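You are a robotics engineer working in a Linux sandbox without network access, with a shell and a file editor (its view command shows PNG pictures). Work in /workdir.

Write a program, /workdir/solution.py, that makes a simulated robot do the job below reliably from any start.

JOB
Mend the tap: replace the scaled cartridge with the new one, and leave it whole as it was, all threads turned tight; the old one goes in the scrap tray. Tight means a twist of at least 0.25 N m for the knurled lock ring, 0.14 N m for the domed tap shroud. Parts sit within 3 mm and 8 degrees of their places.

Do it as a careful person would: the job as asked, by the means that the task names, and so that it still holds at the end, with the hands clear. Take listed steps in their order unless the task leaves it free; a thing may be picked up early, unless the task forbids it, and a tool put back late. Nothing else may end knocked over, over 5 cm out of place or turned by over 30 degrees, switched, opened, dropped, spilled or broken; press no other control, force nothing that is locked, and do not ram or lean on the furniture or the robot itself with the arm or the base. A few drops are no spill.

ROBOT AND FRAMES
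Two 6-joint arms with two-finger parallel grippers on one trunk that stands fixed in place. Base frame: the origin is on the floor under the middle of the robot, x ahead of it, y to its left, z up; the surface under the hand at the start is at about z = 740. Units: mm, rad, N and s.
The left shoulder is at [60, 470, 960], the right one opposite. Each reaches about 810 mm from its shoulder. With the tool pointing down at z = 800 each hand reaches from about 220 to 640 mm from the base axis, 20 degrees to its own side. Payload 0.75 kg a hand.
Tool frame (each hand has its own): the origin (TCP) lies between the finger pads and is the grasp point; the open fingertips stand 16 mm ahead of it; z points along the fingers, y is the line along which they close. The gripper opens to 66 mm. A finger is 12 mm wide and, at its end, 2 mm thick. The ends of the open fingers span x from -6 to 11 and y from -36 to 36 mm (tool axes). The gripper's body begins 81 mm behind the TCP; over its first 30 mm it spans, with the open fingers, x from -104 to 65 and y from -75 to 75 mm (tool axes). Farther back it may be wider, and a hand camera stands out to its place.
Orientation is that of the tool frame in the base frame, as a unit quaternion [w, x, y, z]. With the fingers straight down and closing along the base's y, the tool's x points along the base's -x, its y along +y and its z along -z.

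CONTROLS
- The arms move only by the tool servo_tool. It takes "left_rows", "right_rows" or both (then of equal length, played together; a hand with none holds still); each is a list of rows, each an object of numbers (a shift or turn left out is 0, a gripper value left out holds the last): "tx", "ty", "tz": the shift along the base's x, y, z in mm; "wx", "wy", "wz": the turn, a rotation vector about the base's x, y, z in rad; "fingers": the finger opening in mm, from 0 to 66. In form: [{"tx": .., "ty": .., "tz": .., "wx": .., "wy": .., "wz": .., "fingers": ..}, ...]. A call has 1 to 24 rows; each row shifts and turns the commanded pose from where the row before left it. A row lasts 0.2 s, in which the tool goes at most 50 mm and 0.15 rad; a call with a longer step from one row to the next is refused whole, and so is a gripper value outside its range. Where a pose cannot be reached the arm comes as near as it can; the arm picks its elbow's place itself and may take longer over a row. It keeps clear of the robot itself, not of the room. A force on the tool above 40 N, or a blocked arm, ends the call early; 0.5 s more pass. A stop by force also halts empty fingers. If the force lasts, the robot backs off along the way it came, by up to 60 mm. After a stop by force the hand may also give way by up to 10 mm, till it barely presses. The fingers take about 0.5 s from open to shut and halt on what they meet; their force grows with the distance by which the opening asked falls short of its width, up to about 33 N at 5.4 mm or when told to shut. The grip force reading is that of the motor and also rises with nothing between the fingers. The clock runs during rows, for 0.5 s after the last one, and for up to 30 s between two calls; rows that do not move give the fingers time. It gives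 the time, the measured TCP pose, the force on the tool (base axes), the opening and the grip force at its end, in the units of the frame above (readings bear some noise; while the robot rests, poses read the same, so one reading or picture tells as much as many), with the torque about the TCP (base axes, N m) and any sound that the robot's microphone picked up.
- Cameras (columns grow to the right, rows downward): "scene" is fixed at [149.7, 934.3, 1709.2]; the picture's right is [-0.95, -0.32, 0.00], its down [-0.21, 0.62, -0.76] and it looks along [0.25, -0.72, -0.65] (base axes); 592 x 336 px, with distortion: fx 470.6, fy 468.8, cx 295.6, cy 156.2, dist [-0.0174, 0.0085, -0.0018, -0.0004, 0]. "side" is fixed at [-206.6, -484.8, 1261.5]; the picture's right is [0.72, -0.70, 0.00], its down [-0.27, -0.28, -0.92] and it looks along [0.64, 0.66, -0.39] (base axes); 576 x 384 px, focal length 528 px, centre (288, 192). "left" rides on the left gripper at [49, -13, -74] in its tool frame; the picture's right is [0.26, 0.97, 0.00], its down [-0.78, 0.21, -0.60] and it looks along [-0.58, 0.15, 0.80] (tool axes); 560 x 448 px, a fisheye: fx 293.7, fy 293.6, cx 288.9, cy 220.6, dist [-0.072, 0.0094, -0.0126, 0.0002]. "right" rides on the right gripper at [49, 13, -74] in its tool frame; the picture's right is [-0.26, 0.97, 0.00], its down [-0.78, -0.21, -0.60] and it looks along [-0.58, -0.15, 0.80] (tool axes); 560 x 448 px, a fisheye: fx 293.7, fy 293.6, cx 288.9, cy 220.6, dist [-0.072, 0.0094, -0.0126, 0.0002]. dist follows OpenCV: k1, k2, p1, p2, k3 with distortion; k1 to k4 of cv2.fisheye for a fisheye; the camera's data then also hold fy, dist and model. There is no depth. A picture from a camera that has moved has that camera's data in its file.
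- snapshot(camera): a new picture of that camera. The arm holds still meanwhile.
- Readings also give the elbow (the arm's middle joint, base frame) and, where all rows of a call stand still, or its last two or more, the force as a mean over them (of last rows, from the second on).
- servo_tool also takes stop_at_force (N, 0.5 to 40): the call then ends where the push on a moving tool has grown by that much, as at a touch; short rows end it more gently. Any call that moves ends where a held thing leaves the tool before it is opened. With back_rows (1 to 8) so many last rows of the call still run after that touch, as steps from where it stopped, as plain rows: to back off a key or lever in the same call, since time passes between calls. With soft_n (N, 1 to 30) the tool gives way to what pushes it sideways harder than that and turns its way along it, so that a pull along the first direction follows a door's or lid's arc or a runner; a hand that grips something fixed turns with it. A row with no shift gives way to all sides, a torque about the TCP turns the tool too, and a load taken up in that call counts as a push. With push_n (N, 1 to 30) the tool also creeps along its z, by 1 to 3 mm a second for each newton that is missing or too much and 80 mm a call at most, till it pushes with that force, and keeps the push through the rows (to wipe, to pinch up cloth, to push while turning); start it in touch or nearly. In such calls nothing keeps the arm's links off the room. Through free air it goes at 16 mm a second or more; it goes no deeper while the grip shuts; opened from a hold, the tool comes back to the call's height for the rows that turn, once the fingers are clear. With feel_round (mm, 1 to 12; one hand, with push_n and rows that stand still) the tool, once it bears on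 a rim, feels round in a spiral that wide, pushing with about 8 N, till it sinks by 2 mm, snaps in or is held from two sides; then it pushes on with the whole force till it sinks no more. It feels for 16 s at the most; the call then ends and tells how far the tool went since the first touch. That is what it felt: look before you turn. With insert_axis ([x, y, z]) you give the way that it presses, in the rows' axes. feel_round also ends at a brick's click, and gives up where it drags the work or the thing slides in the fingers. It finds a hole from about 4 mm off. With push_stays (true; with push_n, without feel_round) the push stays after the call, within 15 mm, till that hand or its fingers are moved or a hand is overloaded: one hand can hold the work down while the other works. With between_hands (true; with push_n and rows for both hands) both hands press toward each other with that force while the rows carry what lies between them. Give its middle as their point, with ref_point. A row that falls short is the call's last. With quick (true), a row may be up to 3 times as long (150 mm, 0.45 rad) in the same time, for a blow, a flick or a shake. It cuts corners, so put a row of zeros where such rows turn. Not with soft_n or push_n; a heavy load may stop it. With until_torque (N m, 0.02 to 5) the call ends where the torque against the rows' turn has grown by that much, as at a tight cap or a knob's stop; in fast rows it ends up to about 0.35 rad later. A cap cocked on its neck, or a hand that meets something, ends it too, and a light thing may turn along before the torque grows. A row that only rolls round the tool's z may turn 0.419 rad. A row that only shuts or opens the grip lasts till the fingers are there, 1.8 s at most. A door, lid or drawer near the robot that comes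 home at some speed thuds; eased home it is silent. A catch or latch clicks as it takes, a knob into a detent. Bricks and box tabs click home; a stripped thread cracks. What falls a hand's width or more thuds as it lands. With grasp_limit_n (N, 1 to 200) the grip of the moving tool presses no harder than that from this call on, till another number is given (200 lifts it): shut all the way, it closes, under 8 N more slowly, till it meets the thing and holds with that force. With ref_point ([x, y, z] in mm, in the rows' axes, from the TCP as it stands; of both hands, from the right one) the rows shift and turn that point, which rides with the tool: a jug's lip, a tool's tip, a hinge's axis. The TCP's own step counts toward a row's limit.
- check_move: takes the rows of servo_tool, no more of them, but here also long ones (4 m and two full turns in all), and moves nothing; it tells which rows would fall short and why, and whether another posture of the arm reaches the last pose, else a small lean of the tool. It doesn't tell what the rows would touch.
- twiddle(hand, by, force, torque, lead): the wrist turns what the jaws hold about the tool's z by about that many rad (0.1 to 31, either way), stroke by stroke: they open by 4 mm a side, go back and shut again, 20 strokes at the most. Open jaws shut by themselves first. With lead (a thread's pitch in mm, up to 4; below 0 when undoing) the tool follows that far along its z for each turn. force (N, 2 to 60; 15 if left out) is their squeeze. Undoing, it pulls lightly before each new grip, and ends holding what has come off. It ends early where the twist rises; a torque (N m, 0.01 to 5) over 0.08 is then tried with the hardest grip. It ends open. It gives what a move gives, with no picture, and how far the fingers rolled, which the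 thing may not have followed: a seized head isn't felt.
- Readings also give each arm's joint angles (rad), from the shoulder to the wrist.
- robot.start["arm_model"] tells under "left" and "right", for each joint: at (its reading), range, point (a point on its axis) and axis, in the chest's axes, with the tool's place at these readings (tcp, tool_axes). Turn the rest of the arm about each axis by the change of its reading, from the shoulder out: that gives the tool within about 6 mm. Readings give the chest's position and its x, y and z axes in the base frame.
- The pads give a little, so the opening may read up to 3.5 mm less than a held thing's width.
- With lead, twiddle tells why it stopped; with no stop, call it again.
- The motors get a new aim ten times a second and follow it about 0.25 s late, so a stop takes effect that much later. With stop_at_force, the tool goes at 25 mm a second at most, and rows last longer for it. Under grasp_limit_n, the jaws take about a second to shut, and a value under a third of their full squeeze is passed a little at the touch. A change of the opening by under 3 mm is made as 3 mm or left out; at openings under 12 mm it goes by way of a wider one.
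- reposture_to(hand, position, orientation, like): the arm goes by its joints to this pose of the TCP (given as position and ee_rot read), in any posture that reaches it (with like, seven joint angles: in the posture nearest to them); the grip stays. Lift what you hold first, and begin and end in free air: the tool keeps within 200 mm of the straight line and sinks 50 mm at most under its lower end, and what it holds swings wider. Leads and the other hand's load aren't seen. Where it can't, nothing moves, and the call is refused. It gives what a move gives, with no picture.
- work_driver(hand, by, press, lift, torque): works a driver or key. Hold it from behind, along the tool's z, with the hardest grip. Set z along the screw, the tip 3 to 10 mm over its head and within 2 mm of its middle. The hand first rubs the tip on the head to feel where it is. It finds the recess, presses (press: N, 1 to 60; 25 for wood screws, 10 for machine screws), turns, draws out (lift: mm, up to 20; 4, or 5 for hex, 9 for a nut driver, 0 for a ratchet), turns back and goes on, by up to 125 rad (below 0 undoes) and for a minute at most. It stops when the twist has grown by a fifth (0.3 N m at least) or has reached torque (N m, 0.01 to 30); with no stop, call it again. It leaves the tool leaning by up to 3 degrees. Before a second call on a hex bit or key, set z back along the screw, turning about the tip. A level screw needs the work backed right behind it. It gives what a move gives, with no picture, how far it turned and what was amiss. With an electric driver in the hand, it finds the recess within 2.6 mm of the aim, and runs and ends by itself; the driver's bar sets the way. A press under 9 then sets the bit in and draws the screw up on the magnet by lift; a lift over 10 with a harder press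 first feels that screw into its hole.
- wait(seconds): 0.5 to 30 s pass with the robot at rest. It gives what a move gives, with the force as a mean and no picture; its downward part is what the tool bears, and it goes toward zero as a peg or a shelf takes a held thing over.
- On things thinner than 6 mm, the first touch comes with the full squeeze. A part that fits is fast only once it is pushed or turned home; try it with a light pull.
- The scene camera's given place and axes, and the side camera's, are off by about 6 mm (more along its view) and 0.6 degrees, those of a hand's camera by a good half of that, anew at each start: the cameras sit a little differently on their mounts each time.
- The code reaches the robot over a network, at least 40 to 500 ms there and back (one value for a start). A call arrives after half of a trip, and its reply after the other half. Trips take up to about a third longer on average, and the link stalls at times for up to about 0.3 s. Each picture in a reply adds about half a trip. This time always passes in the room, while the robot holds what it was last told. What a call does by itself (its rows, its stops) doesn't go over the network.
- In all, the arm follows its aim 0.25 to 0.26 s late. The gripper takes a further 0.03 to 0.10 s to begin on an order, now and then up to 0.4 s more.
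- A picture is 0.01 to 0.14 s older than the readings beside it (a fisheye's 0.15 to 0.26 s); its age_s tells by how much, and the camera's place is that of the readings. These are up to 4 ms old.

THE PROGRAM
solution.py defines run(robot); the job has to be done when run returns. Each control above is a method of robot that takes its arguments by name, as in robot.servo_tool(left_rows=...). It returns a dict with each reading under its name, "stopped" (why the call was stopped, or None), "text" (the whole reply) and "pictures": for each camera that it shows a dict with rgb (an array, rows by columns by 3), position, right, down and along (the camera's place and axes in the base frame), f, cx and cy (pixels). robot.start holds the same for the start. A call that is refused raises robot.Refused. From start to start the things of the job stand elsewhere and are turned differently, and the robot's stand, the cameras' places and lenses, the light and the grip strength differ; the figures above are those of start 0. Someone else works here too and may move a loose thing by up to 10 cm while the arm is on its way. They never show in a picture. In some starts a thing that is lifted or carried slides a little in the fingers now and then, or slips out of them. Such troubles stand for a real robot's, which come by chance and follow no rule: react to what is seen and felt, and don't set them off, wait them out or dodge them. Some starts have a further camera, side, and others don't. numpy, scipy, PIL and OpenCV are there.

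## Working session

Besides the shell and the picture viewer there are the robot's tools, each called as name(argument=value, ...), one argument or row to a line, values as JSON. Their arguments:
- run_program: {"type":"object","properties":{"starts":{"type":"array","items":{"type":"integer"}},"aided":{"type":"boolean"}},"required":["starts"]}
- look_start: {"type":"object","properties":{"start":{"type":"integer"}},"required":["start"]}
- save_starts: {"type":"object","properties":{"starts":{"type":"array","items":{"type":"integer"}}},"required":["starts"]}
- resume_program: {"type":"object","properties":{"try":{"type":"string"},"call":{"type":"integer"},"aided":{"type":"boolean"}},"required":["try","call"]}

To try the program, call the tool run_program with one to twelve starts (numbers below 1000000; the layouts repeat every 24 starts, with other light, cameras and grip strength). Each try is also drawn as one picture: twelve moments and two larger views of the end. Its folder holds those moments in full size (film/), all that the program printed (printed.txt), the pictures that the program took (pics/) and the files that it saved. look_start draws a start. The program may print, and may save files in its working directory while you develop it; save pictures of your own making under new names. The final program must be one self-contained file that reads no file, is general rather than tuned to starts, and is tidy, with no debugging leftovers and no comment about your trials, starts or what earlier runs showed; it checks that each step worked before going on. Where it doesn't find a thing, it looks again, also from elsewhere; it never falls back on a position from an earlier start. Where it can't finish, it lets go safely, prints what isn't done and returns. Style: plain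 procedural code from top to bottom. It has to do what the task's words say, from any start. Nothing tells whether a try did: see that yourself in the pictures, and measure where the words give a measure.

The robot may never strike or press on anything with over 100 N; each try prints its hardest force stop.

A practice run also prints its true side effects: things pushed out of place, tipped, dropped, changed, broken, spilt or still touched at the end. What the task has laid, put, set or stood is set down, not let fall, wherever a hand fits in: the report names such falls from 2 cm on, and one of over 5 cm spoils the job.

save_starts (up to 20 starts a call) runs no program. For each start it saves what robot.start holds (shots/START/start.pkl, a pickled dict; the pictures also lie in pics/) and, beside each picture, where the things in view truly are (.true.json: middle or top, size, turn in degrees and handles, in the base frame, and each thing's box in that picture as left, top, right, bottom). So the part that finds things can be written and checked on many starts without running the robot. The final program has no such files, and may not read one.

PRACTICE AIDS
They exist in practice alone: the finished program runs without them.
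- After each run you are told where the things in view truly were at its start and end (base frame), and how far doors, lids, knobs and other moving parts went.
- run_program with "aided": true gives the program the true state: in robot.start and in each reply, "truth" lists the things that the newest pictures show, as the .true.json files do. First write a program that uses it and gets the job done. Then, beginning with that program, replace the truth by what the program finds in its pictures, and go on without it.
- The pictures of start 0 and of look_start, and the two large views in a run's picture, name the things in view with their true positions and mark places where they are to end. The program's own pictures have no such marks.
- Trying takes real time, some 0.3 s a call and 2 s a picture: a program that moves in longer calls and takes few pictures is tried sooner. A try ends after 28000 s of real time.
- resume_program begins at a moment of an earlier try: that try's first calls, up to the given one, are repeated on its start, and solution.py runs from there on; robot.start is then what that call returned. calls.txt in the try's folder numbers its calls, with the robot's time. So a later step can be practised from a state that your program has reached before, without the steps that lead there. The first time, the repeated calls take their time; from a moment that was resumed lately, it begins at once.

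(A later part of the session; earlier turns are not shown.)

```bash
cd /workdir && cat src/c_see.py src/c2_fit.py src/d_room.py
```

```text
# ---------------------------------------------------------------- the tap's block and the tray
BLOCK_TOP = 768.0
BLOCK_HALF = np.array([54, 64])
SCREWS = np.array([[42, 52, 0], [42, -52, 0], [-42, 52, 0], [-42, -52, 0]])
TRAY_RIM, TRAY_FLOOR = 762.0, 744.0
TRAY_HALF = np.array([65, 55])


def ramp(value, low, high):
    return np.clip((value - low) / (high - low), 0, 1)


def likeness(view, colour):
    """For each pixel how much it looks like this colour."""
    if colour not in view.maps:
        r, g, b = np.moveaxis(np.log((blur(colours(view), 0.8) + 8) / 153), -1, 0)
        warm, yellow = r - g, g - b
        grey = ramp(warm, -0.25, -0.17) * ramp(warm, 0.06, -0.02) * ramp(abs(yellow + 0.03), 0.14, 0.08)
        view.maps[colour] = dict(
            red=ramp(warm, 0.3, 0.45) * ramp(yellow, 0.22, 0.14),
            blue=ramp(yellow, -0.2, -0.35),
            brass=ramp(yellow, 0.08, 0.18) * ramp(yellow - 1.5 * warm, 0.2, 0.35),
            brown=(ramp(yellow - 0.3 * warm, 0.03, 0.1) * ramp(warm, -0.15, -0.03)
                   * ramp(yellow - 1.5 * warm, 0.45, 0.3)),
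            white=np.maximum(grey * ramp(g, 0.0, 0.2), ramp(r, 0.05, 0.15) * ramp(b, 0.15, 0.3)),
            chrome=np.maximum(grey * ramp(g, -1.0, -0.7), ramp(r, 0.0, 0.1) * ramp(b, 0.15, 0.3)))[colour]
    return view.maps[colour]


def plan(view, image, centre, z, half, grain):
    """An image of a view as seen from above on a level plane, with x along the rows and y along the columns."""
    steps = np.arange(-half, half + grain / 2, grain)
    points = np.stack(np.broadcast_arrays(centre[0] + steps[:, None], centre[1] + steps, z), -1)
    ahead = (points - view.p) @ view.R[:, 2] > 0.35 * np.linalg.norm(points - view.p, axis=2)
    return sample(image, project(view, points)) * ahead


def colour_plan(views, colour, centre, z, half, grain):
    """The share of the views of each cell of a plan in which it has this colour."""
    found = sum(plan(view, likeness(view, colour) * unhidden(view), centre, z, half, grain) for view in views)
    return found / np.maximum(sum(plan(view, unhidden(view), centre, z, half, grain) for view in views), 1)


def peak(score, centre, grain):
    """Where a plan's score is highest, finer than its grain, and how high."""
    i, j = np.clip(np.unravel_index(score.argmax(), score.shape), 1, np.array(score.shape) - 2)
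    fine = [np.clip((s[2] - s[0]) / (2 * (2 * s[1] - s[0] - s[2]) + 1e-9), -1, 1)
            for s in (score[i - 1:i + 2, j], score[i, j - 1:j + 2])]
    return np.asarray(centre[:2]) + (np.array([i, j]) + fine - (np.array(score.shape) - 1) / 2) * grain, score[i, j]


def ring_mean(image, inner, outer, grain):
    """For each cell of a plan the mean over a ring round it."""
    steps = np.arange(-int(outer / grain) - 1, int(outer / grain) + 2) * grain
    radius = np.hypot(steps[:, None], steps)
    kernel = np.clip(np.minimum(radius - inner if inner else outer, outer - radius) / grain + 0.5, 0, 1)
    return cv2.filter2D(image.astype(np.float32), -1, kernel / kernel.sum(), borderType=cv2.BORDER_CONSTANT)


def shifted(image, offset, grain):
    """A plan in which each cell holds what lies at this offset from it."""
    matrix = np.float32([[1, 0, -offset[1] / grain], [0, 1, -offset[0] / grain]])
    return cv2.warpAffine(image, matrix, image.shape[::-1])


def find_block(views):
    """Roughly where the tap's wooden block stands, or None."""
    centre = (440, 100)
    xy, score = peak(ring_mean(colour_plan(views, "brown", centre, BLOCK_TOP, 279, 3), 25, 66, 3), centre, 3)
    return xy if score > 0.3 else None


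def find_tap(views, near):
    """The tap's axis and its turn (but for a half turn), from the four screws of its block, or None."""
    def screw_marks(view, centre, half, grain):
        blue, wood = (plan(view, image, centre, BLOCK_TOP + 0.5, half, grain)
                      for image in (colours(view)[..., 2], likeness(view, "brown")))
        pale = ring_mean(blue, 0, 3.5, grain) - ring_mean(blue, 4.5, 7, grain)
        return np.clip(pale / 80, 0, None) * (ring_mean(wood, 6, 8.5, grain) > 0.75)

    marks = sum(screw_marks(view, near, 110, 1) for view in views)
    tries = [(*peak(sum(np.sqrt(shifted(marks, about_z(yaw) @ screw, 1)) for screw in SCREWS), near, 1), yaw)
             for yaw in np.arange(-np.pi / 2, np.pi / 2, 0.03)]
    axis, _, yaw = max(tries, key=lambda found: found[1])
    seen, model = [], []
    for screw in SCREWS:
        expected = axis + (about_z(yaw) @ screw)[:2]
        for view in views:
            marks = screw_marks(view, expected, 13, 0.25)
            place, score = peak(marks, expected, 0.25)
            if score > 0.5 and apart(place, expected) < 3 and cv2.erode(marks, np.ones((5, 5))).max() > 0.75 * score:
                seen.append(place)
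                model.append(screw)
    if len({tuple(screw) for screw in model}) < 3:
        return None
    fit = robust_fit(lambda x: (x[:2] + (model @ about_z(x[2] / 1000).T)[:, :2] - seen).ravel(), lambda x: 0 * x,
                     [*axis, yaw * 1000], (1, 0.5, 0.3))
    return fit[:2], fit[2] / 1000


def find_tray(views):
    """The middle and the turn of the red tray, or None."""
    centre, half = np.array([450, 0]), 400
    red = (colour_plan(views, "red", centre, TRAY_RIM - 4, half, 2) > 0.5).astype(np.uint8)
    red = cv2.morphologyEx(red, cv2.MORPH_OPEN, np.ones((3, 3)))
    for contour in cv2.findContours(red, cv2.RETR_EXTERNAL, cv2.CHAIN_APPROX_SIMPLE)[0]:
        corners = cv2.boxPoints(cv2.minAreaRect(contour))[:, ::-1] * 2 + centre - half
        sides = sorted([corners[1] - corners[0], corners[2] - corners[1]], key=np.linalg.norm, reverse=True)
        if np.all(abs(np.linalg.norm(sides, axis=1) - 2 * TRAY_HALF) < 16):
            return corners.mean(0), bearing(sides[0])
    return None


def lies_on(xy, middle, yaw, half):
    return np.all(abs((at(xy, 0) - at(middle, 0)) @ about_z(yaw))[:2] < half)


def floor_under(xy):
    """The height of the block, the tray's floor or the table."""
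    if lies_on(xy, S.axis, S.yaw, BLOCK_HALF):
        return BLOCK_TOP
    return TRAY_FLOOR if S.tray and lies_on(xy, *S.tray, TRAY_HALF) else TABLE


# ---------------------------------------------------------------- fitting a part to pictures
def unhidden(view):
    """Where the fingers, which are dark and reach in from below, leave the picture free."""
    if "free" not in view.maps:
        dark = (blur(colours(view), 1.5).max(2) < 78).astype(np.uint8)
        labels = cv2.connectedComponents(cv2.morphologyEx(dark, cv2.MORPH_OPEN, np.ones((21, 21))))[1]
        fingers = np.isin(labels, labels[-1][labels[-1] > 0]).astype(np.uint8)
        fingers = cv2.dilate(fingers, np.ones((31, 31))) & dark
        view.maps["free"] = 1 - cv2.dilate(fingers, np.ones((7, 7))).astype(np.float32)
    return view.maps["free"]


def edge_map(view, sigma):
    """For each pixel the strength of an edge and twice the angle of its normal, as a vector."""
    if sigma not in view.maps:
        level = blur(colours(view) / 150, sigma)
        gx, gy = (cv2.Scharr(level, -1, *order, scale=sigma / 32) for order in ((1, 0), (0, 1)))
        strength = np.sqrt((gx ** 2 + gy ** 2).sum(2)) + 1e-6
        scale = strength * (cv2.dilate(strength, np.ones((2 * int(2 * sigma) + 1,) * 2)) + 0.025)
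        doubled = np.dstack([(gx ** 2 - gy ** 2).sum(2), 2 * (gx * gy).sum(2)])
        view.maps[sigma] = doubled * (unhidden(view) / scale)[..., None]
    return view.maps[sigma]


def evidence(part, views, p, R, sigma):
    """For each of some similar poses the share of the part's edges that the views show, and the share of its colour."""
    p, R = np.reshape(p, (-1, 3)), np.reshape(R, (-1, 3, 3))
    middle, axes = p.mean(0), R[0]
    found, total = np.zeros((2, len(p))), np.full((2, 1), 1e-6)
    for view in views:
        points, tangents, skin, area = outline(part, (view.p - middle) @ axes, 2.0 if sigma < 1.5 else 4.0)
        ends = [project(view, middle + (points + side * tangents) @ axes.T) for side in (-0.5, 0.5)]
        du, dv = (ends[1] - ends[0]).T
        length = np.hypot(du, dv) + 1e-6
        at_edges, at_skin = (project(view, p[:, None] + local @ R.transpose(0, 2, 1)) for local in (points, skin))
        edges = sample(edge_map(view, sigma), at_edges)
        colour = sample(likeness(view, part.colour) * unhidden(view), at_skin)
        found += edges[..., 0] @ ((dv * dv - du * du) / length) - edges[..., 1] @ (2 * du * dv / length), colour @ area
        total[0] += length @ sample(unhidden(view) * 0.7 + 0.3, ends[0][None], 0.3)[0]
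        total[1] += area.sum()
    return found / total


def refine(part, views, p, R, spread, frame=np.eye(3), sigmas=(2, 2, 2, 1, 1, 1, 1, 1, 1, 1)):
    """The best pose near this one, and its shares. The spread is of shifts and turns about the middle, in a frame."""
    chance = np.random.default_rng(0)
    mean, covariance = np.zeros(6), np.diag(np.square(spread))
    for sigma in sigmas:
        tries = np.vstack([mean, chance.multivariate_normal(mean, covariance, 250)])
        axes = Rotation.from_rotvec(tries[:, 3:] @ frame.T).as_matrix() @ R
        places = middle_of(part, p, R) + tries[:, :3] @ frame.T - axes[..., 2] * part.height / 2
        edges, colour = evidence(part, views, places, axes, sigma)
        score = edges + 0.1 * (sigma - 1) * colour - 0.005 * ((tries / (np.array(spread) + 1e-9)) ** 2).sum(1)
        best = tries[np.argsort(score)[-25:]]
        covariance = 0.25 * covariance + 0.75 * (best - mean).T @ (best - mean) / len(best)
        mean = best.mean(0)
    return SimpleNamespace(p=places[0], R=axes[0], edges=edges[0], colour=colour[0], score=edges[0] + 0.25 * colour[0])


def best_fit(part, views, guesses, spread, frame=np.eye(3), keep=4, grain=3):
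    """The best pose from some guesses, each of which is a list of places with one set of axes."""
    rough = []
    for places, R in guesses:
        edges, colour = evidence(part, views, places, R, grain)
        rough.append((max(edges + 0.3 * colour), places[np.argmax(edges + 0.3 * colour)], R))
    rough.sort(key=lambda guess: -guess[0])
    return max((refine(part, views, p, R, spread, frame) for _, p, R in rough[:keep]), key=lambda fit: fit.score)


def grid(x, y, z, step=2.0):
    """Shifts by up to so much along three axes."""
    shifts = [np.arange(-(reach // step), reach // step + 1) * step for reach in (x, y, z)]
    return np.stack(np.meshgrid(*shifts), -1).reshape(-1, 3)


def stances(part):
    """Axes with which a part may come to rest, lying or leaning."""
    if part is LEVER:
        ways = [np.eye(3), turn([np.pi, 0, 0])]
        ways += [turn([0, 0.147, 0]) @ turn([side * np.pi / 2, 0, 0]) for side in (-1, 1)]
        return [about_z(yaw) @ way for way in ways for yaw in np.arange(0, 6.28, 0.13)]
    last = np.pi / 2 if part in (WASHER, LIMIT) else 2.0 if part in (OLD, NEW) else np.pi
    return [about_z(yaw) @ turn([0, tilt, 0]) for tilt in np.arange(0, last + 0.01, np.pi / 8)
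            for yaw in spaced(0, 2 * np.pi, 0.25 / (np.sin(tilt) + 0.01))]


def fit_resting(part, views, xy, reach, grain):
    """How a part lies, if it rests anyhow near this point."""
    middles = at(xy, 0) + grid(reach, reach, 0, grain)
    middles[:, 2] = [floor_under(middle) for middle in middles]
    guesses = [(middles - at(R[:2, 2] * part.height / 2, (part.hull @ R[2]).min()), R) for R in stances(part)]
    return best_fit(part, views, guesses, [2, 2, 2, 0.12, 0.12, 0.15], keep=8, grain=grain)


# ---------------------------------------------------------------- room to move
SPOUT = 0.87          # the spout's bearing in the tap's frame
HOME = {"left": at((330, 400), 1040), "right": at((300, -300), 1040)}
MAP_CENTRE, MAP_HALF, MAP_GRAIN = np.array([450, 100]), 700, 4      # a plan of the whole table


def place_of(cells):
    return np.multiply(cells, MAP_GRAIN) + MAP_CENTRE - MAP_HALF


def map_table(views):
    """Note how far each place lies off the bare table, as on the leaflet or by the wall, and set posts there.

    The posts rise as steeply as the leaflet's face.
    """
    seen = sum(plan(view, np.float32(view.bare), MAP_CENTRE, TABLE, MAP_HALF, MAP_GRAIN) > 0.9 for view in views)
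    unknown = np.uint8(seen < 3)
    for centre in (S.axis, S.tray[0]):
        cv2.circle(unknown, np.int32((centre - place_of(0)) / MAP_GRAIN)[::-1], 64 // MAP_GRAIN, 0, -1)
    unknown = cv2.morphologyEx(unknown, cv2.MORPH_OPEN, cv2.getStructuringElement(cv2.MORPH_ELLIPSE, (15, 15)))
    S.off_table = cv2.distanceTransform(unknown, cv2.DIST_L2, 5) * MAP_GRAIN
    posts = [(*place_of(cell), 10, TABLE + 2.75 * (S.off_table[tuple(cell)] + 5), 0)
             for cell in 5 * np.argwhere((S.off_table[::5, ::5] > 5) & (S.off_table[::5, ::5] < 105))]
    S.surroundings = [post for post in posts if 300 < post[0] < 880]


def posts_for(part):
    return np.array([(x, y, 3, z, 0) for x, y, z in part.p + part.hull @ part.R.T])


def obstacles(without=None):
    """Upright posts that stand for the things round the arms: x, y, radius, top and bottom."""
    block = product(np.linspace(-44, 44, 7), np.linspace(-54, 54, 8))
    posts = [(*S.axis, 28, 858, 0), *S.surroundings]
    posts += [(*S.axis + about_z(S.yaw)[:2, :2] @ point, 12, BLOCK_TOP, 0) for point in block]
    posts += [(*S.axis + d * heading(S.yaw + SPOUT)[:2], 14, min(864, 814 + 0.36 * d), 795) for d in range(40, 200, 15)]
    posts += [(150, y, 32, 842, 778) for y in range(-600, 601, 20)]      # the trunk overhangs the table
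    if S.tray:
        rim = [(x, y) for x in range(-60, 61, 10) for y in range(-50, 51, 10) if abs(x) == 60 or abs(y) == 50]
        posts += [(*S.tray[0] + about_z(S.tray[1])[:2, :2] @ point, 7, TRAY_RIM, 0) for point in rim]
    resting = [part for part in PARTS if part is not without and part.place in ("tap", "table")]
    return np.vstack([posts, *map(posts_for, resting)])


def shade(posts):
    """The space under those posts that hang over the table, into which a hand cannot come straight down."""
    return posts[posts[:, 4] > 0] * [1, 1, 1, 1, 0]


def finger_tips(opening):
    return np.array([(PAD_X + x, y * opening / 2, TIP) for x in (-6, 6) for y in (-1, 1)])


def hand_points(opening):
    """Points on the fingers, their rail, the bracket and the camera beside it, and the wrist, in the tool's frame."""
    fingers = [(PAD_X + x * (6 + 0.2 * back), side * (opening / 2 + y * (3 + 0.42 * back)), TIP - back)
               for back in range(0, 100, 12) for side in (-1, 1) for x in (-1, 1) for y in (0, 1)]
    rail = [(x, y, -75) for x in (-35, 0, 35) for y in range(-75, 76, 25)]
    bracket = [(x, y, z) for x in (-104, -80, -55) for y in (-30, 0, 30) for z in (-92, -116, -140)]
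    camera = [(x, y, -60) for x in (40, 65) for y in (-25, 0, 25)]
    wrist = [circle(55, z, np.arange(8) * np.pi / 4) for z in (-130, -170, -210)]
    return np.vstack([fingers, rail, bracket, camera, *wrist])


def room(points, posts):
    """The least distance from any of these points to the posts."""
    sideways = np.hypot(points[:, :1] - posts[:, 0], points[:, 1:2] - posts[:, 1]) - posts[:, 2]
    beyond = np.maximum(points[:, 2:] - posts[:, 3], posts[:, 4] - points[:, 2:])
    gaps = np.where((sideways > 0) & (beyond > 0), np.hypot(sideways, beyond), np.maximum(sideways, beyond))
    return gaps.min(initial=np.inf)


def awkwardness(hand, p, R, points, posts):
    """What speaks against a pose of a hand with these points; infinite without reach or room, also to draw back."""
    cost = strain(hand, p, R) if stretch(hand, p, R) < REACH - 12 else np.inf
    if np.isfinite(cost):
        body = points[points[:, 2] < -50]
        placed = p + np.vstack([points, body - UP * 25, body - UP * 50]) @ R.T
        near = posts[np.all((posts[:, :2] > placed.min(0)[:2] - 55) & (posts[:, :2] < placed.max(0)[:2] + 55), 1)]
        space = min(room(placed, near), room(p + (points - UP * 50) @ R.T, shade(near)),
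                    3 * ((p + body @ R.T)[:, 2].min() - TABLE - 6))
        cost += 0.1 * max(0, 20 - space) + strain(hand, *within_reach(hand, p + UP * 110, R)) if space > 1.5 else np.inf
    return cost


def free_spot(hands, near, radius, without):
    """The place on the bare table, in easy reach of these hands and with this much room, nearest to a point."""
    bare = cv2.morphologyEx((S.chart[1] > 0).astype(np.uint8), cv2.MORPH_CLOSE, np.ones((15, 15)))
    margin = cv2.distanceTransform(np.pad(bare, 1), cv2.DIST_L2, 5)[1:-1, 1:-1]
    posts = obstacles(without)
    tall = posts[posts[:, 3] > 820]
    spots = [xy for xy in np.argwhere(margin[::10, ::10] > 35) * 10 + CHART_ORIGIN
             if 270 < apart(xy, S.shoulder[hands[0]]) < 570 and apart(xy, S.shoulder[hands[-1]]) < 640]
    for share in (1.0, 0.8, 0.6):
        for xy in sorted(spots, key=lambda xy: apart(xy, near)):
            if room(at(xy, TABLE)[None], posts) > share * radius and room(at(xy, TABLE)[None], tall) > share * 105:
                return at(xy, TABLE)
    raise Trouble("there is no free place on the table")


def parking_spot(part):
    return free_spot(["left"], *(((450, 560), 120) if part is LEVER else ((380, 300), 75)), part)


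def staging_spot(part):
    """A free place that both hands reach."""
    return free_spot(HANDS, (350, 0), 100 if part is LEVER else 60, part)


def spots_for(part):
    """Where a part waits its turn. The old cartridge waits where the right hand can take it on to the tray."""
    return [staging_spot(part)] if part is OLD else [parking_spot(part), staging_spot(part)]


def in_tray(part):
    return lies_on(middle_of(part, part.p, part.R), *S.tray, TRAY_HALF - 12)


def clear_height(hand, p, R, posts):
    """The least height of the TCP at which hand and load pass well over all that is or may be near this pose."""
    points, part = hand_points(width_of(hand)) @ R.T, S.load[hand]
    if part is not None:
        points = np.vstack([points, (part.held[0] + part.hull @ part.held[1].T) @ R.T - UP * 12])
    near = np.hypot(p[0] + points[:, :1] - posts[:, 0], p[1] + points[:, 1:2] - posts[:, 1]) < posts[:, 2] + 25
    return (np.maximum((near * posts[:, 3]).max(1), TABLE + NEW.height) - points[:, 2]).max() + 13


def travel(hand, p, R):
    """Go to a pose: straight up, across as high as the things on the way call for, and straight down."""
    posts, poses = obstacles(), [tool(hand), *way(hand, p, R, 28)]
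    heights = np.array([max(here[2], clear_height(hand, here, axes, posts)) for here, axes in poses])
    for first, last in combinations(range(len(poses)), 2):
        slope = np.linspace(heights[first], heights[last], last + 1 - first)
        heights[first:last + 1] = np.maximum(heights[first:last + 1], slope)
    if heights[0] > poses[0][0][2] + 2:
        move(hand, at(poses[0][0], heights[0]), step=25)
    trace(hand, [(at(here, z), axes) for (here, axes), z in zip(poses[1:], heights[1:])])
    if heights[-1] > p[2] + 2:
        move(hand, p, R, step=25)


def stow(hand):
    if apart(tool(hand)[0], HOME[hand]) > 20:
        move(hand, tool(hand)[0] + UP * max(0, 870 - tool(hand)[0][2]))
        travel(hand, HOME[hand], hand_axes(hand, HOME[hand]))


def use(hand):
    """Let one hand work, while the other waits out of its way."""
    if hand != S.working:
        stow(S.working)
        S.working = hand
```

```bash
cd /workdir && cat src/e_find.py src/f_handle.py
```

```text
# ---------------------------------------------------------------- keeping track of the parts
LOOKOUTS = {          # x, y and roll of the hand for pictures that cover the table
    "left": [(400, 120, 0.3), (430, 130, 2.4), (420, 250, -1.2), (400, 450, 0.0), (450, 500, 1.6), (450, 450, -2.6)],
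    "right": [(400, -100, -0.3), (430, -150, -2.4), (400, -350, 0.0), (430, -350, 2.4)]}


def convincing(part, fit):
    return fit.edges > 0.28 and fit.colour > part.least_colour


def spin_spread(part):
    return 0.05 if len(part.boxes) else 1e-4


def locate(part, views, reach=12):
    """Measure anew where a resting part is. Tells whether it is still about there."""
    upright = tilt_of(part.R) < 0.01
    spread = [1.5, 1.5, 1e-3, 1e-4, 1e-4, spin_spread(part)] if upright else [1.5, 1.5, 0.7, 0.03, 0.03, 0.05]
    fit = best_fit(part, views, [(part.p + grid(reach, reach, 0), part.R)], spread)
    if convincing(part, fit):
        part.p, part.R = fit.p, fit.R
    return convincing(part, fit)


def inspect(target, distance):
    """Pictures of a point from three sides, by the hand that gets there better. Close to its shoulder it leans in."""
    hand = min(HANDS, key=lambda hand: max(580, apart(target, S.shoulder[hand])))
    use(hand)
    set_fingers(hand, OPEN)
    lean = turn(heading(outward(hand, target) + np.pi / 2) * max(0, 260 - apart(target, S.shoulder[hand])) / 280)
    posts, views = obstacles(), []
    for roll in (-2.1, 0.0, 2.1) if SIDE[hand] * joints(hand)[5] >= 0 else (2.1, 0.0, -2.1):
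        p, R = within_reach(hand, target + lean @ UP * distance, lean @ hand_axes(hand, target, roll), UP * distance)
        p[2] = max(p[2], clear_height(hand, p, R, posts))
        if np.isfinite(strain(hand, *within_reach(hand, p, R))):
            travel(hand, p, R)
            views.append(look(hand))
    return views


def fit_spin(part, views, fit):
    """Find how a cartridge is turned: its square stem tells it finely, its lug which quarter it is."""
    guesses = [([fit.p], fit.R @ about_z(spin)) for spin in np.arange(0, np.pi / 2, 0.1)]
    fit = best_fit(part, views, guesses, [0.7, 0.7, 0.7, 0.02, 0.02, 0.06], fit.R, keep=2)
    quarters = [fit.R @ about_z(k * np.pi / 2) for k in range(4)]
    fit.R = max(quarters, key=lambda R: evidence(part, views, fit.p, R, 1)[0, 0])
    return fit


def table_edge():
    """The x at which the table begins."""
    return CHART_ORIGIN[0] + np.argmax(np.count_nonzero(S.chart[1], axis=1) > 20)


def fit_near(part, xy, reach=24):
    """Look closely how a part rests near a point; None if it does not. A picture in which it is hidden is left out."""
    views = inspect(at(xy, TABLE + 15), 95)
    if not views:
        return None
    fit = fit_resting(part, views, xy, reach + 25 * (part is LEVER), 3)
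    shown = [evidence(part, [view], fit.p, fit.R, 1).sum() for view in views]
    if min(shown) < 0.5 * np.median(shown):
        views.pop(np.argmin(shown))
    fit = max(fit, fit_resting(part, views, middle_of(part, fit.p, fit.R), 9, 1.5), key=lambda fit: fit.score)
    if part in (OLD, NEW):
        fit = fit_spin(part, views, fit)
    if not convincing(part, fit) or middle_of(part, fit.p, fit.R)[0] < table_edge() - 9:
        return None
    if part in (WASHER, LIMIT) and fit.R[2, 2] < 0:
        fit.p, fit.R = fit.p + fit.R[:, 2] * part.height, fit.R @ turn([np.pi, 0, 0])
    floor = floor_under(fit.p)
    if tilt_of(fit.R) < 0.08 and abs(fit.p[2] - floor) < 3:
        fit.p, fit.R = at(middle_of(part, fit.p, fit.R), floor), about_z(bearing(fit.R[:, 0]))
    return fit


def found_on_tap(part):
    """Look closely whether a part is on the tap, straight or caught askew, and note how."""
    views, facing = inspect(at(S.axis, part.entry + part.height), 45), about_z(S.yaw + np.pi)
    if not views:
        return False
    heights = at(S.axis, part.seat) + np.outer(np.arange(0, 908 - part.seat, 1.5), UP)
    spins = np.arange(-np.pi, np.pi, 0.1) if part is LEVER else np.arange(-0.8, 0.8, 0.1) if part in (OLD, NEW) else [0]
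    straight = best_fit(part, views, [(heights, about_z(spin) @ facing) for spin in spins],
                        [0.7, 0.7, 1.2, 0.012, 0.012, spin_spread(part)], keep=2)
    places = (heights[:, None] + grid(4, 4, 0, 4)).reshape(-1, 3)
    guesses = [(places, turn(heading(angle) * tilt) @ straight.R)
               for tilt in (0.2, 0.4) for angle in np.arange(0, 6.2, np.pi / 4)]
    askew = best_fit(part, views, guesses, [1, 1, 1.5, 0.05, 0.05, spin_spread(part)])
    fit = askew if askew.edges > straight.edges + 0.05 else straight
    if convincing(part, fit):
        part.p, part.R, part.place = fit.p, fit.R, "tap"
    return convincing(part, fit)


def sightings(part, views, last):
    """The places on the table at which pictures from above show a patch of a part's colour, the likeliest first."""
    shares = [colour_plan(views, part.colour, MAP_CENTRE, TABLE + z, MAP_HALF, MAP_GRAIN) for z in (6, 22, 40)]
    shares = [abs(share - median_filter(share, (1, 75))) for share in shares]      # less the floor along the table
    score = np.max([ring_mean(share ** 2, 0, 20, MAP_GRAIN) - ring_mean(share, 50, 70, MAP_GRAIN)
                    for share in shares], 0)
    posts, found = obstacles(part), []
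    for cell in np.argwhere((score > 0.04) & (score == cv2.dilate(score, np.ones((13, 13)))) & (S.off_table < 12)):
        xy = place_of(cell)
        if xy[0] > table_edge() and min(apart(xy, S.shoulder[hand]) for hand in HANDS) < 770:
            known = room(at(xy, TABLE)[None], posts) < 8 or floor_under(xy) > TABLE
            found.append((score[tuple(cell)] * (0.15 if known else 1) * np.exp(-apart(xy, last) / 500), xy))
    return [xy for _, xy in sorted(found, key=lambda sighting: -sighting[0])]


def places_to_try(part, last):
    """Where a part may lie: at its last place, or else where one hand and then the other sights it from above."""
    if last[2] < 830 and apart(last, S.axis) > 50:
        yield last
    views, tried = [], []
    for hand in HANDS:
        use(hand)
        set_fingers(hand, OPEN)
        move(hand, at(tool(hand)[0], max(880, tool(hand)[0][2])))
        for x, y, roll in LOOKOUTS[hand]:
            travel(hand, at((x, y), 1020), hand_axes(hand, (x, y), roll))
            views.append(look(hand))
        fresh = [xy for xy in sightings(part, views, last) if all(apart(xy, other) > 15 for other in tried)][:5]
        tried += fresh
        yield from fresh


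def search(part):
    """Find a part that is not where it was, on the tap or on the table. A doubtful find is the last resort."""
    last, part.place, fits = middle_of(part, part.p, part.R), "lost", []
    if apart(last, S.axis) < 50 and found_on_tap(part):
        return
    for xy in places_to_try(part, last):
        fit = fit_near(part, xy)
        fits += [fit] if fit else []
        if fit and fit.edges > part.sure_edges:
            break
    else:
        if found_on_tap(part):
            return
    if not fits:
        raise Trouble("the %s cannot be found" % part.name)
    fit = max(fits, key=lambda fit: fit.edges)
    part.p, part.R, part.place = fit.p, fit.R, "table"


# ---------------------------------------------------------------- handling parts
LEANS = (0.0, 0.2, -0.2, 0.35, -0.35, 0.5, -0.5, 0.6, -0.6, 0.7, -0.7, 0.8, 0.9)


def holds(part):
    """Where a resting part can be gripped: a point and a line of closing in its frame, the opening, and a cost."""
    if part is not LEVER:
        level = bearing(part.R[2]) + np.pi / 2
        ways = [(UP * part.hold, heading(level + angle), part.width, 0) for angle in np.arange(0, 6.2, np.pi / 16)]
        ends = [UP * part.height / 2 + heading(level) * shift for shift in (-12, 12) if part.pitch]
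        return ways + [(point, side * UP, part.height - 1, 6) for point in ends for side in (-1, 1)]
    best = np.pi / 2 if tilt_of(part.R) < 1.0 else 0.87
    ways = [(UP * part.hold, heading(side * angle), part.width, 3 * abs(angle - best))
            for angle in (0.87, 1.2, np.pi / 2) for side in (-1, 1)]
    ways += [(np.array([45, 0, 18]), UP, 7.0, 0), (np.array([70, 0, 18]), UP, 7.0, 3), (UP * 12.5, UP, 23.5, 2)]
    ways += [(np.array([x, 0, 18]), heading(np.pi / 2), 12.0, cost) for x, cost in ((45, 3), (70, 5))]
    return [(point, side * line, width, cost) for point, line, width, cost in ways for side in (-1, 1)]


def opening_for(width):
    return min(OPEN, width + 22)


def grip_pose(part, point, R):
    """Where the TCP has to be to grip a part at this point of it, without the fingertips reaching below the part."""
    p = part.p + part.R @ point - R @ [0 if part.pitch else PAD_X - 1, 0, TIP - 8]
    lowest = part.p[2] + (part.hull @ part.R[2]).min() + part.margin
    return p + UP * max(0, lowest - p[2] - (finger_tips(OPEN) @ R[2]).min())


def grip_axes(part, line, lean):
    y = part.R @ line
    z = turn(-y * lean) @ unit(y * y[2] - UP)
    return np.array([np.cross(y, z), y, z]).T


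def grips(hand, part, lean):
    """The ways in which a hand can grip a resting part at this lean, the best first. In tight spots it opens less."""
    posts, found = obstacles(part), []
    for point, line, width, cost in holds(part):
        R = grip_axes(part, line, lean)
        p = grip_pose(part, point, R)
        for opening, extra in ((opening_for(width), 0), (width + 11, 4)) if abs(R[2, 1]) < 0.5 else ():
            extra += awkwardness(hand, p, R, hand_points(opening), posts) + abs(lean) + 5 * abs(R[2, 1])
            if np.isfinite(extra):
                found.append(SimpleNamespace(cost=cost + extra, hand=hand, point=point, line=line, width=width,
                                             opening=opening, lean=lean, held=((part.p - p) @ R, R.T @ part.R)))
                break
    return sorted(found, key=lambda grip: grip.cost)


def hard_to_right(hand, goal, top, posts):
    """What speaks against a part lying with its top this way. To stand it up, a hand has to lean in from that side."""
    return abs(top @ heading(outward(hand, goal))) + 0.02 * max(0, 100 - room(goal + 100 * (top + UP)[None], posts))


def best_placing(hand, part, held, width, goal, least=np.inf):
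    """The best pose from which a hand can leave its load at a goal (upright, lying or upside down), or None."""
    offset, axes = held
    hull, posts = offset + part.hull @ axes.T, obstacles(part)
    points, middle = np.vstack([hand_points(opening_for(width)), hull]), middle_of(part, offset, axes)
    swing, best = unit(np.cross(UP, axes[:, 2])), None
    for lying, tipping in ((0, part.tipping), (1, 0.25), (2, 0)):
        angle = np.arccos(np.clip(-axes[2, 2], -1, 1)) - lying * np.pi / 2
        for tilt in np.arange(0, tipping + 0.01, 0.05):
            lean = angle - np.sign(angle) * tilt
            level = DOWN @ turn(swing * lean)
            depth = -min((hull @ level[2]).min(), (finger_tips(opening_for(width)) @ level[2]).min() - 0.5)
            base = 8 * lying + 4 * tilt + abs(lean)
            if abs(lean) > 0.92 or base > least or lying == 1 and depth + middle @ level[2] > part.radius + 10:
                continue
            for roll in np.arange(-2.8, 2.9, 0.2):
                R = about_z(outward(hand, goal) + roll) @ level
                p = at(goal - R @ middle, goal[2] + depth)
                cost = base + (hard_to_right(hand, goal, R @ axes[:, 2], posts) if lying == 1 else 0)
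                cost += awkwardness(hand, p, R, points, posts) if cost < least else 0
                if cost < least:
                    least, best = cost, SimpleNamespace(cost=cost, p=p, R=R)
    return best


def close_on(hand, part, width):
    """Grip a part and note how it lies in the hand."""
    part.gripped = set_fingers(hand, 0, grasp_limit_n=part.squeeze)
    if abs(part.gripped - width) > 2.5:
        let_go(hand, width)
        raise Trouble("the fingers did not close on the %s" % part.name)
    p, R = tool(hand)
    part.held = ((part.p - p) @ R, R.T @ part.R)


def let_go(hand, width):
    relax(hand)
    set_fingers(hand, opening_for(width))
    S.load[hand] = None


def in_hand(hand):
    """Check that a hand still has its load, and note where that is. A cartridge that slides is caught by its stem."""
    part, width = S.load[hand], width_of(hand)
    if part in (OLD, NEW) and 7 < width < 15 < part.gripped:
        part.held, part.gripped = (part.held[0] - part.held[1][:, 2] * 21, part.held[1]), width
    if abs(width - part.gripped) > 3:
        raise Trouble("the %s has slipped" % part.name)
    p, R = tool(hand)
    part.p, part.R = p + R @ part.held[0], R @ part.held[1]
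    return part.p


def made_out(fit):
    return fit.edges > 0.25


def see_load(hand):
    """Measure how the load lies in the hand. A slide is believed only if it explains the picture clearly better."""
    part, view = S.load[hand], look(hand)
    middle, (p, R) = middle_of(part, in_hand(hand), part.R), tool(hand)
    loose = [1.5, 0.6, 1.5, 0.015, 0.06, spin_spread(part)]
    pitched = [turn(R[:, 1] * pitch) @ part.R for pitch in np.arange(-0.6, 0.61, 0.15)]
    guesses = [(middle - axes[:, 2] * part.height / 2 + grid(8, 0, 14) @ R.T, axes) for axes in pitched]
    fit = refine(part, [view], part.p, part.R, [0.8, 0.6, 0.5, 0.01, 0.02, spin_spread(part)], R)
    for slid in refine(part, [view], part.p, part.R, loose, R), best_fit(part, [view], guesses, loose, R, keep=5):
        fit = slid if slid.edges > fit.edges + 0.025 else fit
    if made_out(fit):
        part.held = ((fit.p - p) @ R, R.T @ fit.R)
        in_hand(hand)


def clear_of(part, p, R):
    """The place back along the tool's z at which the fingertips are clear of a part."""
    return p + R[:, 2] * (((part.p + part.hull @ part.R.T - p) @ R[:, 2]).min() - TIP - 18)


def pick_up(part, grip):
    hand = grip.hand
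    use(hand)
    R = grip_axes(part, grip.line, grip.lean)
    p = grip_pose(part, grip.point, R)
    shaded = part.place == "table" and room(part.p + part.hull @ part.R.T, shade(obstacles())) < 25
    travel(hand, p - R[:, 2] * 95 if shaded else clear_of(part, p, R), R)
    set_fingers(hand, grip.opening)
    if shaded:
        move(hand, clear_of(part, p, R), R, step=12)
    if not locate(part, [look(hand)]):
        raise Trouble("the %s is not where it was" % part.name)
    R = grip_axes(part, grip.line, grip.lean)
    p = grip_pose(part, grip.point, R)
    above = clear_of(part, p, R) + R[:, 2] * 8
    move(hand, above, R)
    trim(hand, above, R, across=1.5, along=3, angle=0.03)
    move(hand, p - R[:, 2] * 3, R, step=8)
    trim(hand, p, R)
    close_on(hand, part, grip.width)
    part.place, S.load[hand] = "hand", part
    move(hand, p - R[:, 2] * (95 if shaded else 25), R, step=12)


def placing_of(hand, goal):
    part = S.load[hand]
    placing = best_placing(hand, part, part.held, part.gripped, goal)
    if not placing:
        raise Trouble("the %s cannot be put down there" % part.name)
    return placing


def set_down(hand, goal):
    """Lower the load till it rests at a goal, let go, and see how it has come to rest."""
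    part = S.load[hand]
    placing = placing_of(hand, goal)
    travel(hand, placing.p + UP * 25, placing.R)
    see_load(hand)
    placing = placing_of(hand, goal)
    p, R = placing.p, placing.R
    if np.linalg.norm(turn_vector(R @ tool(hand)[1].T)) > 0.3:
        travel(hand, p + UP * 25, R)
    move(hand, p + UP * 10, R, step=8)
    trim(hand, p + UP * 8, R, across=2, along=2, angle=0.03)
    for push in (1, 3, 5, 7):
        before = in_hand(hand)[2]
        move(hand, p - UP * push, R, step=3, rest=2, free=False)
        if before - in_hand(hand)[2] < 0.4 or tool(hand)[0][2] < p[2] + 0.6:
            break
    if tool(hand)[0][2] > p[2] + 14:
        cv2.circle(S.chart[1], np.int32(goal[:2] - CHART_ORIGIN)[::-1], 20, 0, -1)     # no longer bare table
        raise Trouble("something is in the way of the %s" % part.name)
    let_go(hand, part.gripped)
    part.place = "table"
    move(hand, clear_of(part, p, R), R, step=12)
    stands = tilt_of(part.R) < 0.08
    if stands:
        part.p, part.R = at(part.p, goal[2]), about_z(bearing(part.R[:, 0]))
    if not (stands and locate(part, [look(hand)])):
        search(part)


def carry(part, goals):
    """Take a resting part to the first of these goals that suits, as upright as may be. Tells if there was a way."""
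    least, choice = np.inf, None
    for hand, lean in product(HANDS, LEANS):
        for grip, (rank, goal) in product(grips(hand, part, lean)[:8], enumerate(goals)):
            cost = grip.cost + 4 * rank
            if cost < least and apart(goal, S.shoulder[hand]) < 740:
                placing = best_placing(hand, part, grip.held, grip.width, goal, least - cost)
                if placing:
                    least, choice = cost + placing.cost, (grip, goal)
    if choice:
        grip, goal = choice
        pick_up(part, grip)
        set_down(grip.hand, goal)
    return choice is not None


def ferry(part, *goals):
    """Carry a resting part to one of these goals or else to a free place. Parts that hem it in are carried off."""
    loose = [other for other in PARTS if other is not part and other.place == "table" and not in_tray(other)]
    gaps = [(room(part.p + part.hull @ part.R.T, posts_for(other)), other) for other in loose]
    neighbours = [other for gap, other in sorted(gaps, key=lambda pair: pair[0]) if gap < 50]
    while not carry(part, [*goals, *sorted(spots_for(part), key=lambda spot: apart(spot, part.p))]):
        if not neighbours:
            raise Trouble("no hand can take hold of the %s" % part.name)
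        other = neighbours.pop(0)
        search(other)
        carry(other, spots_for(other))
```

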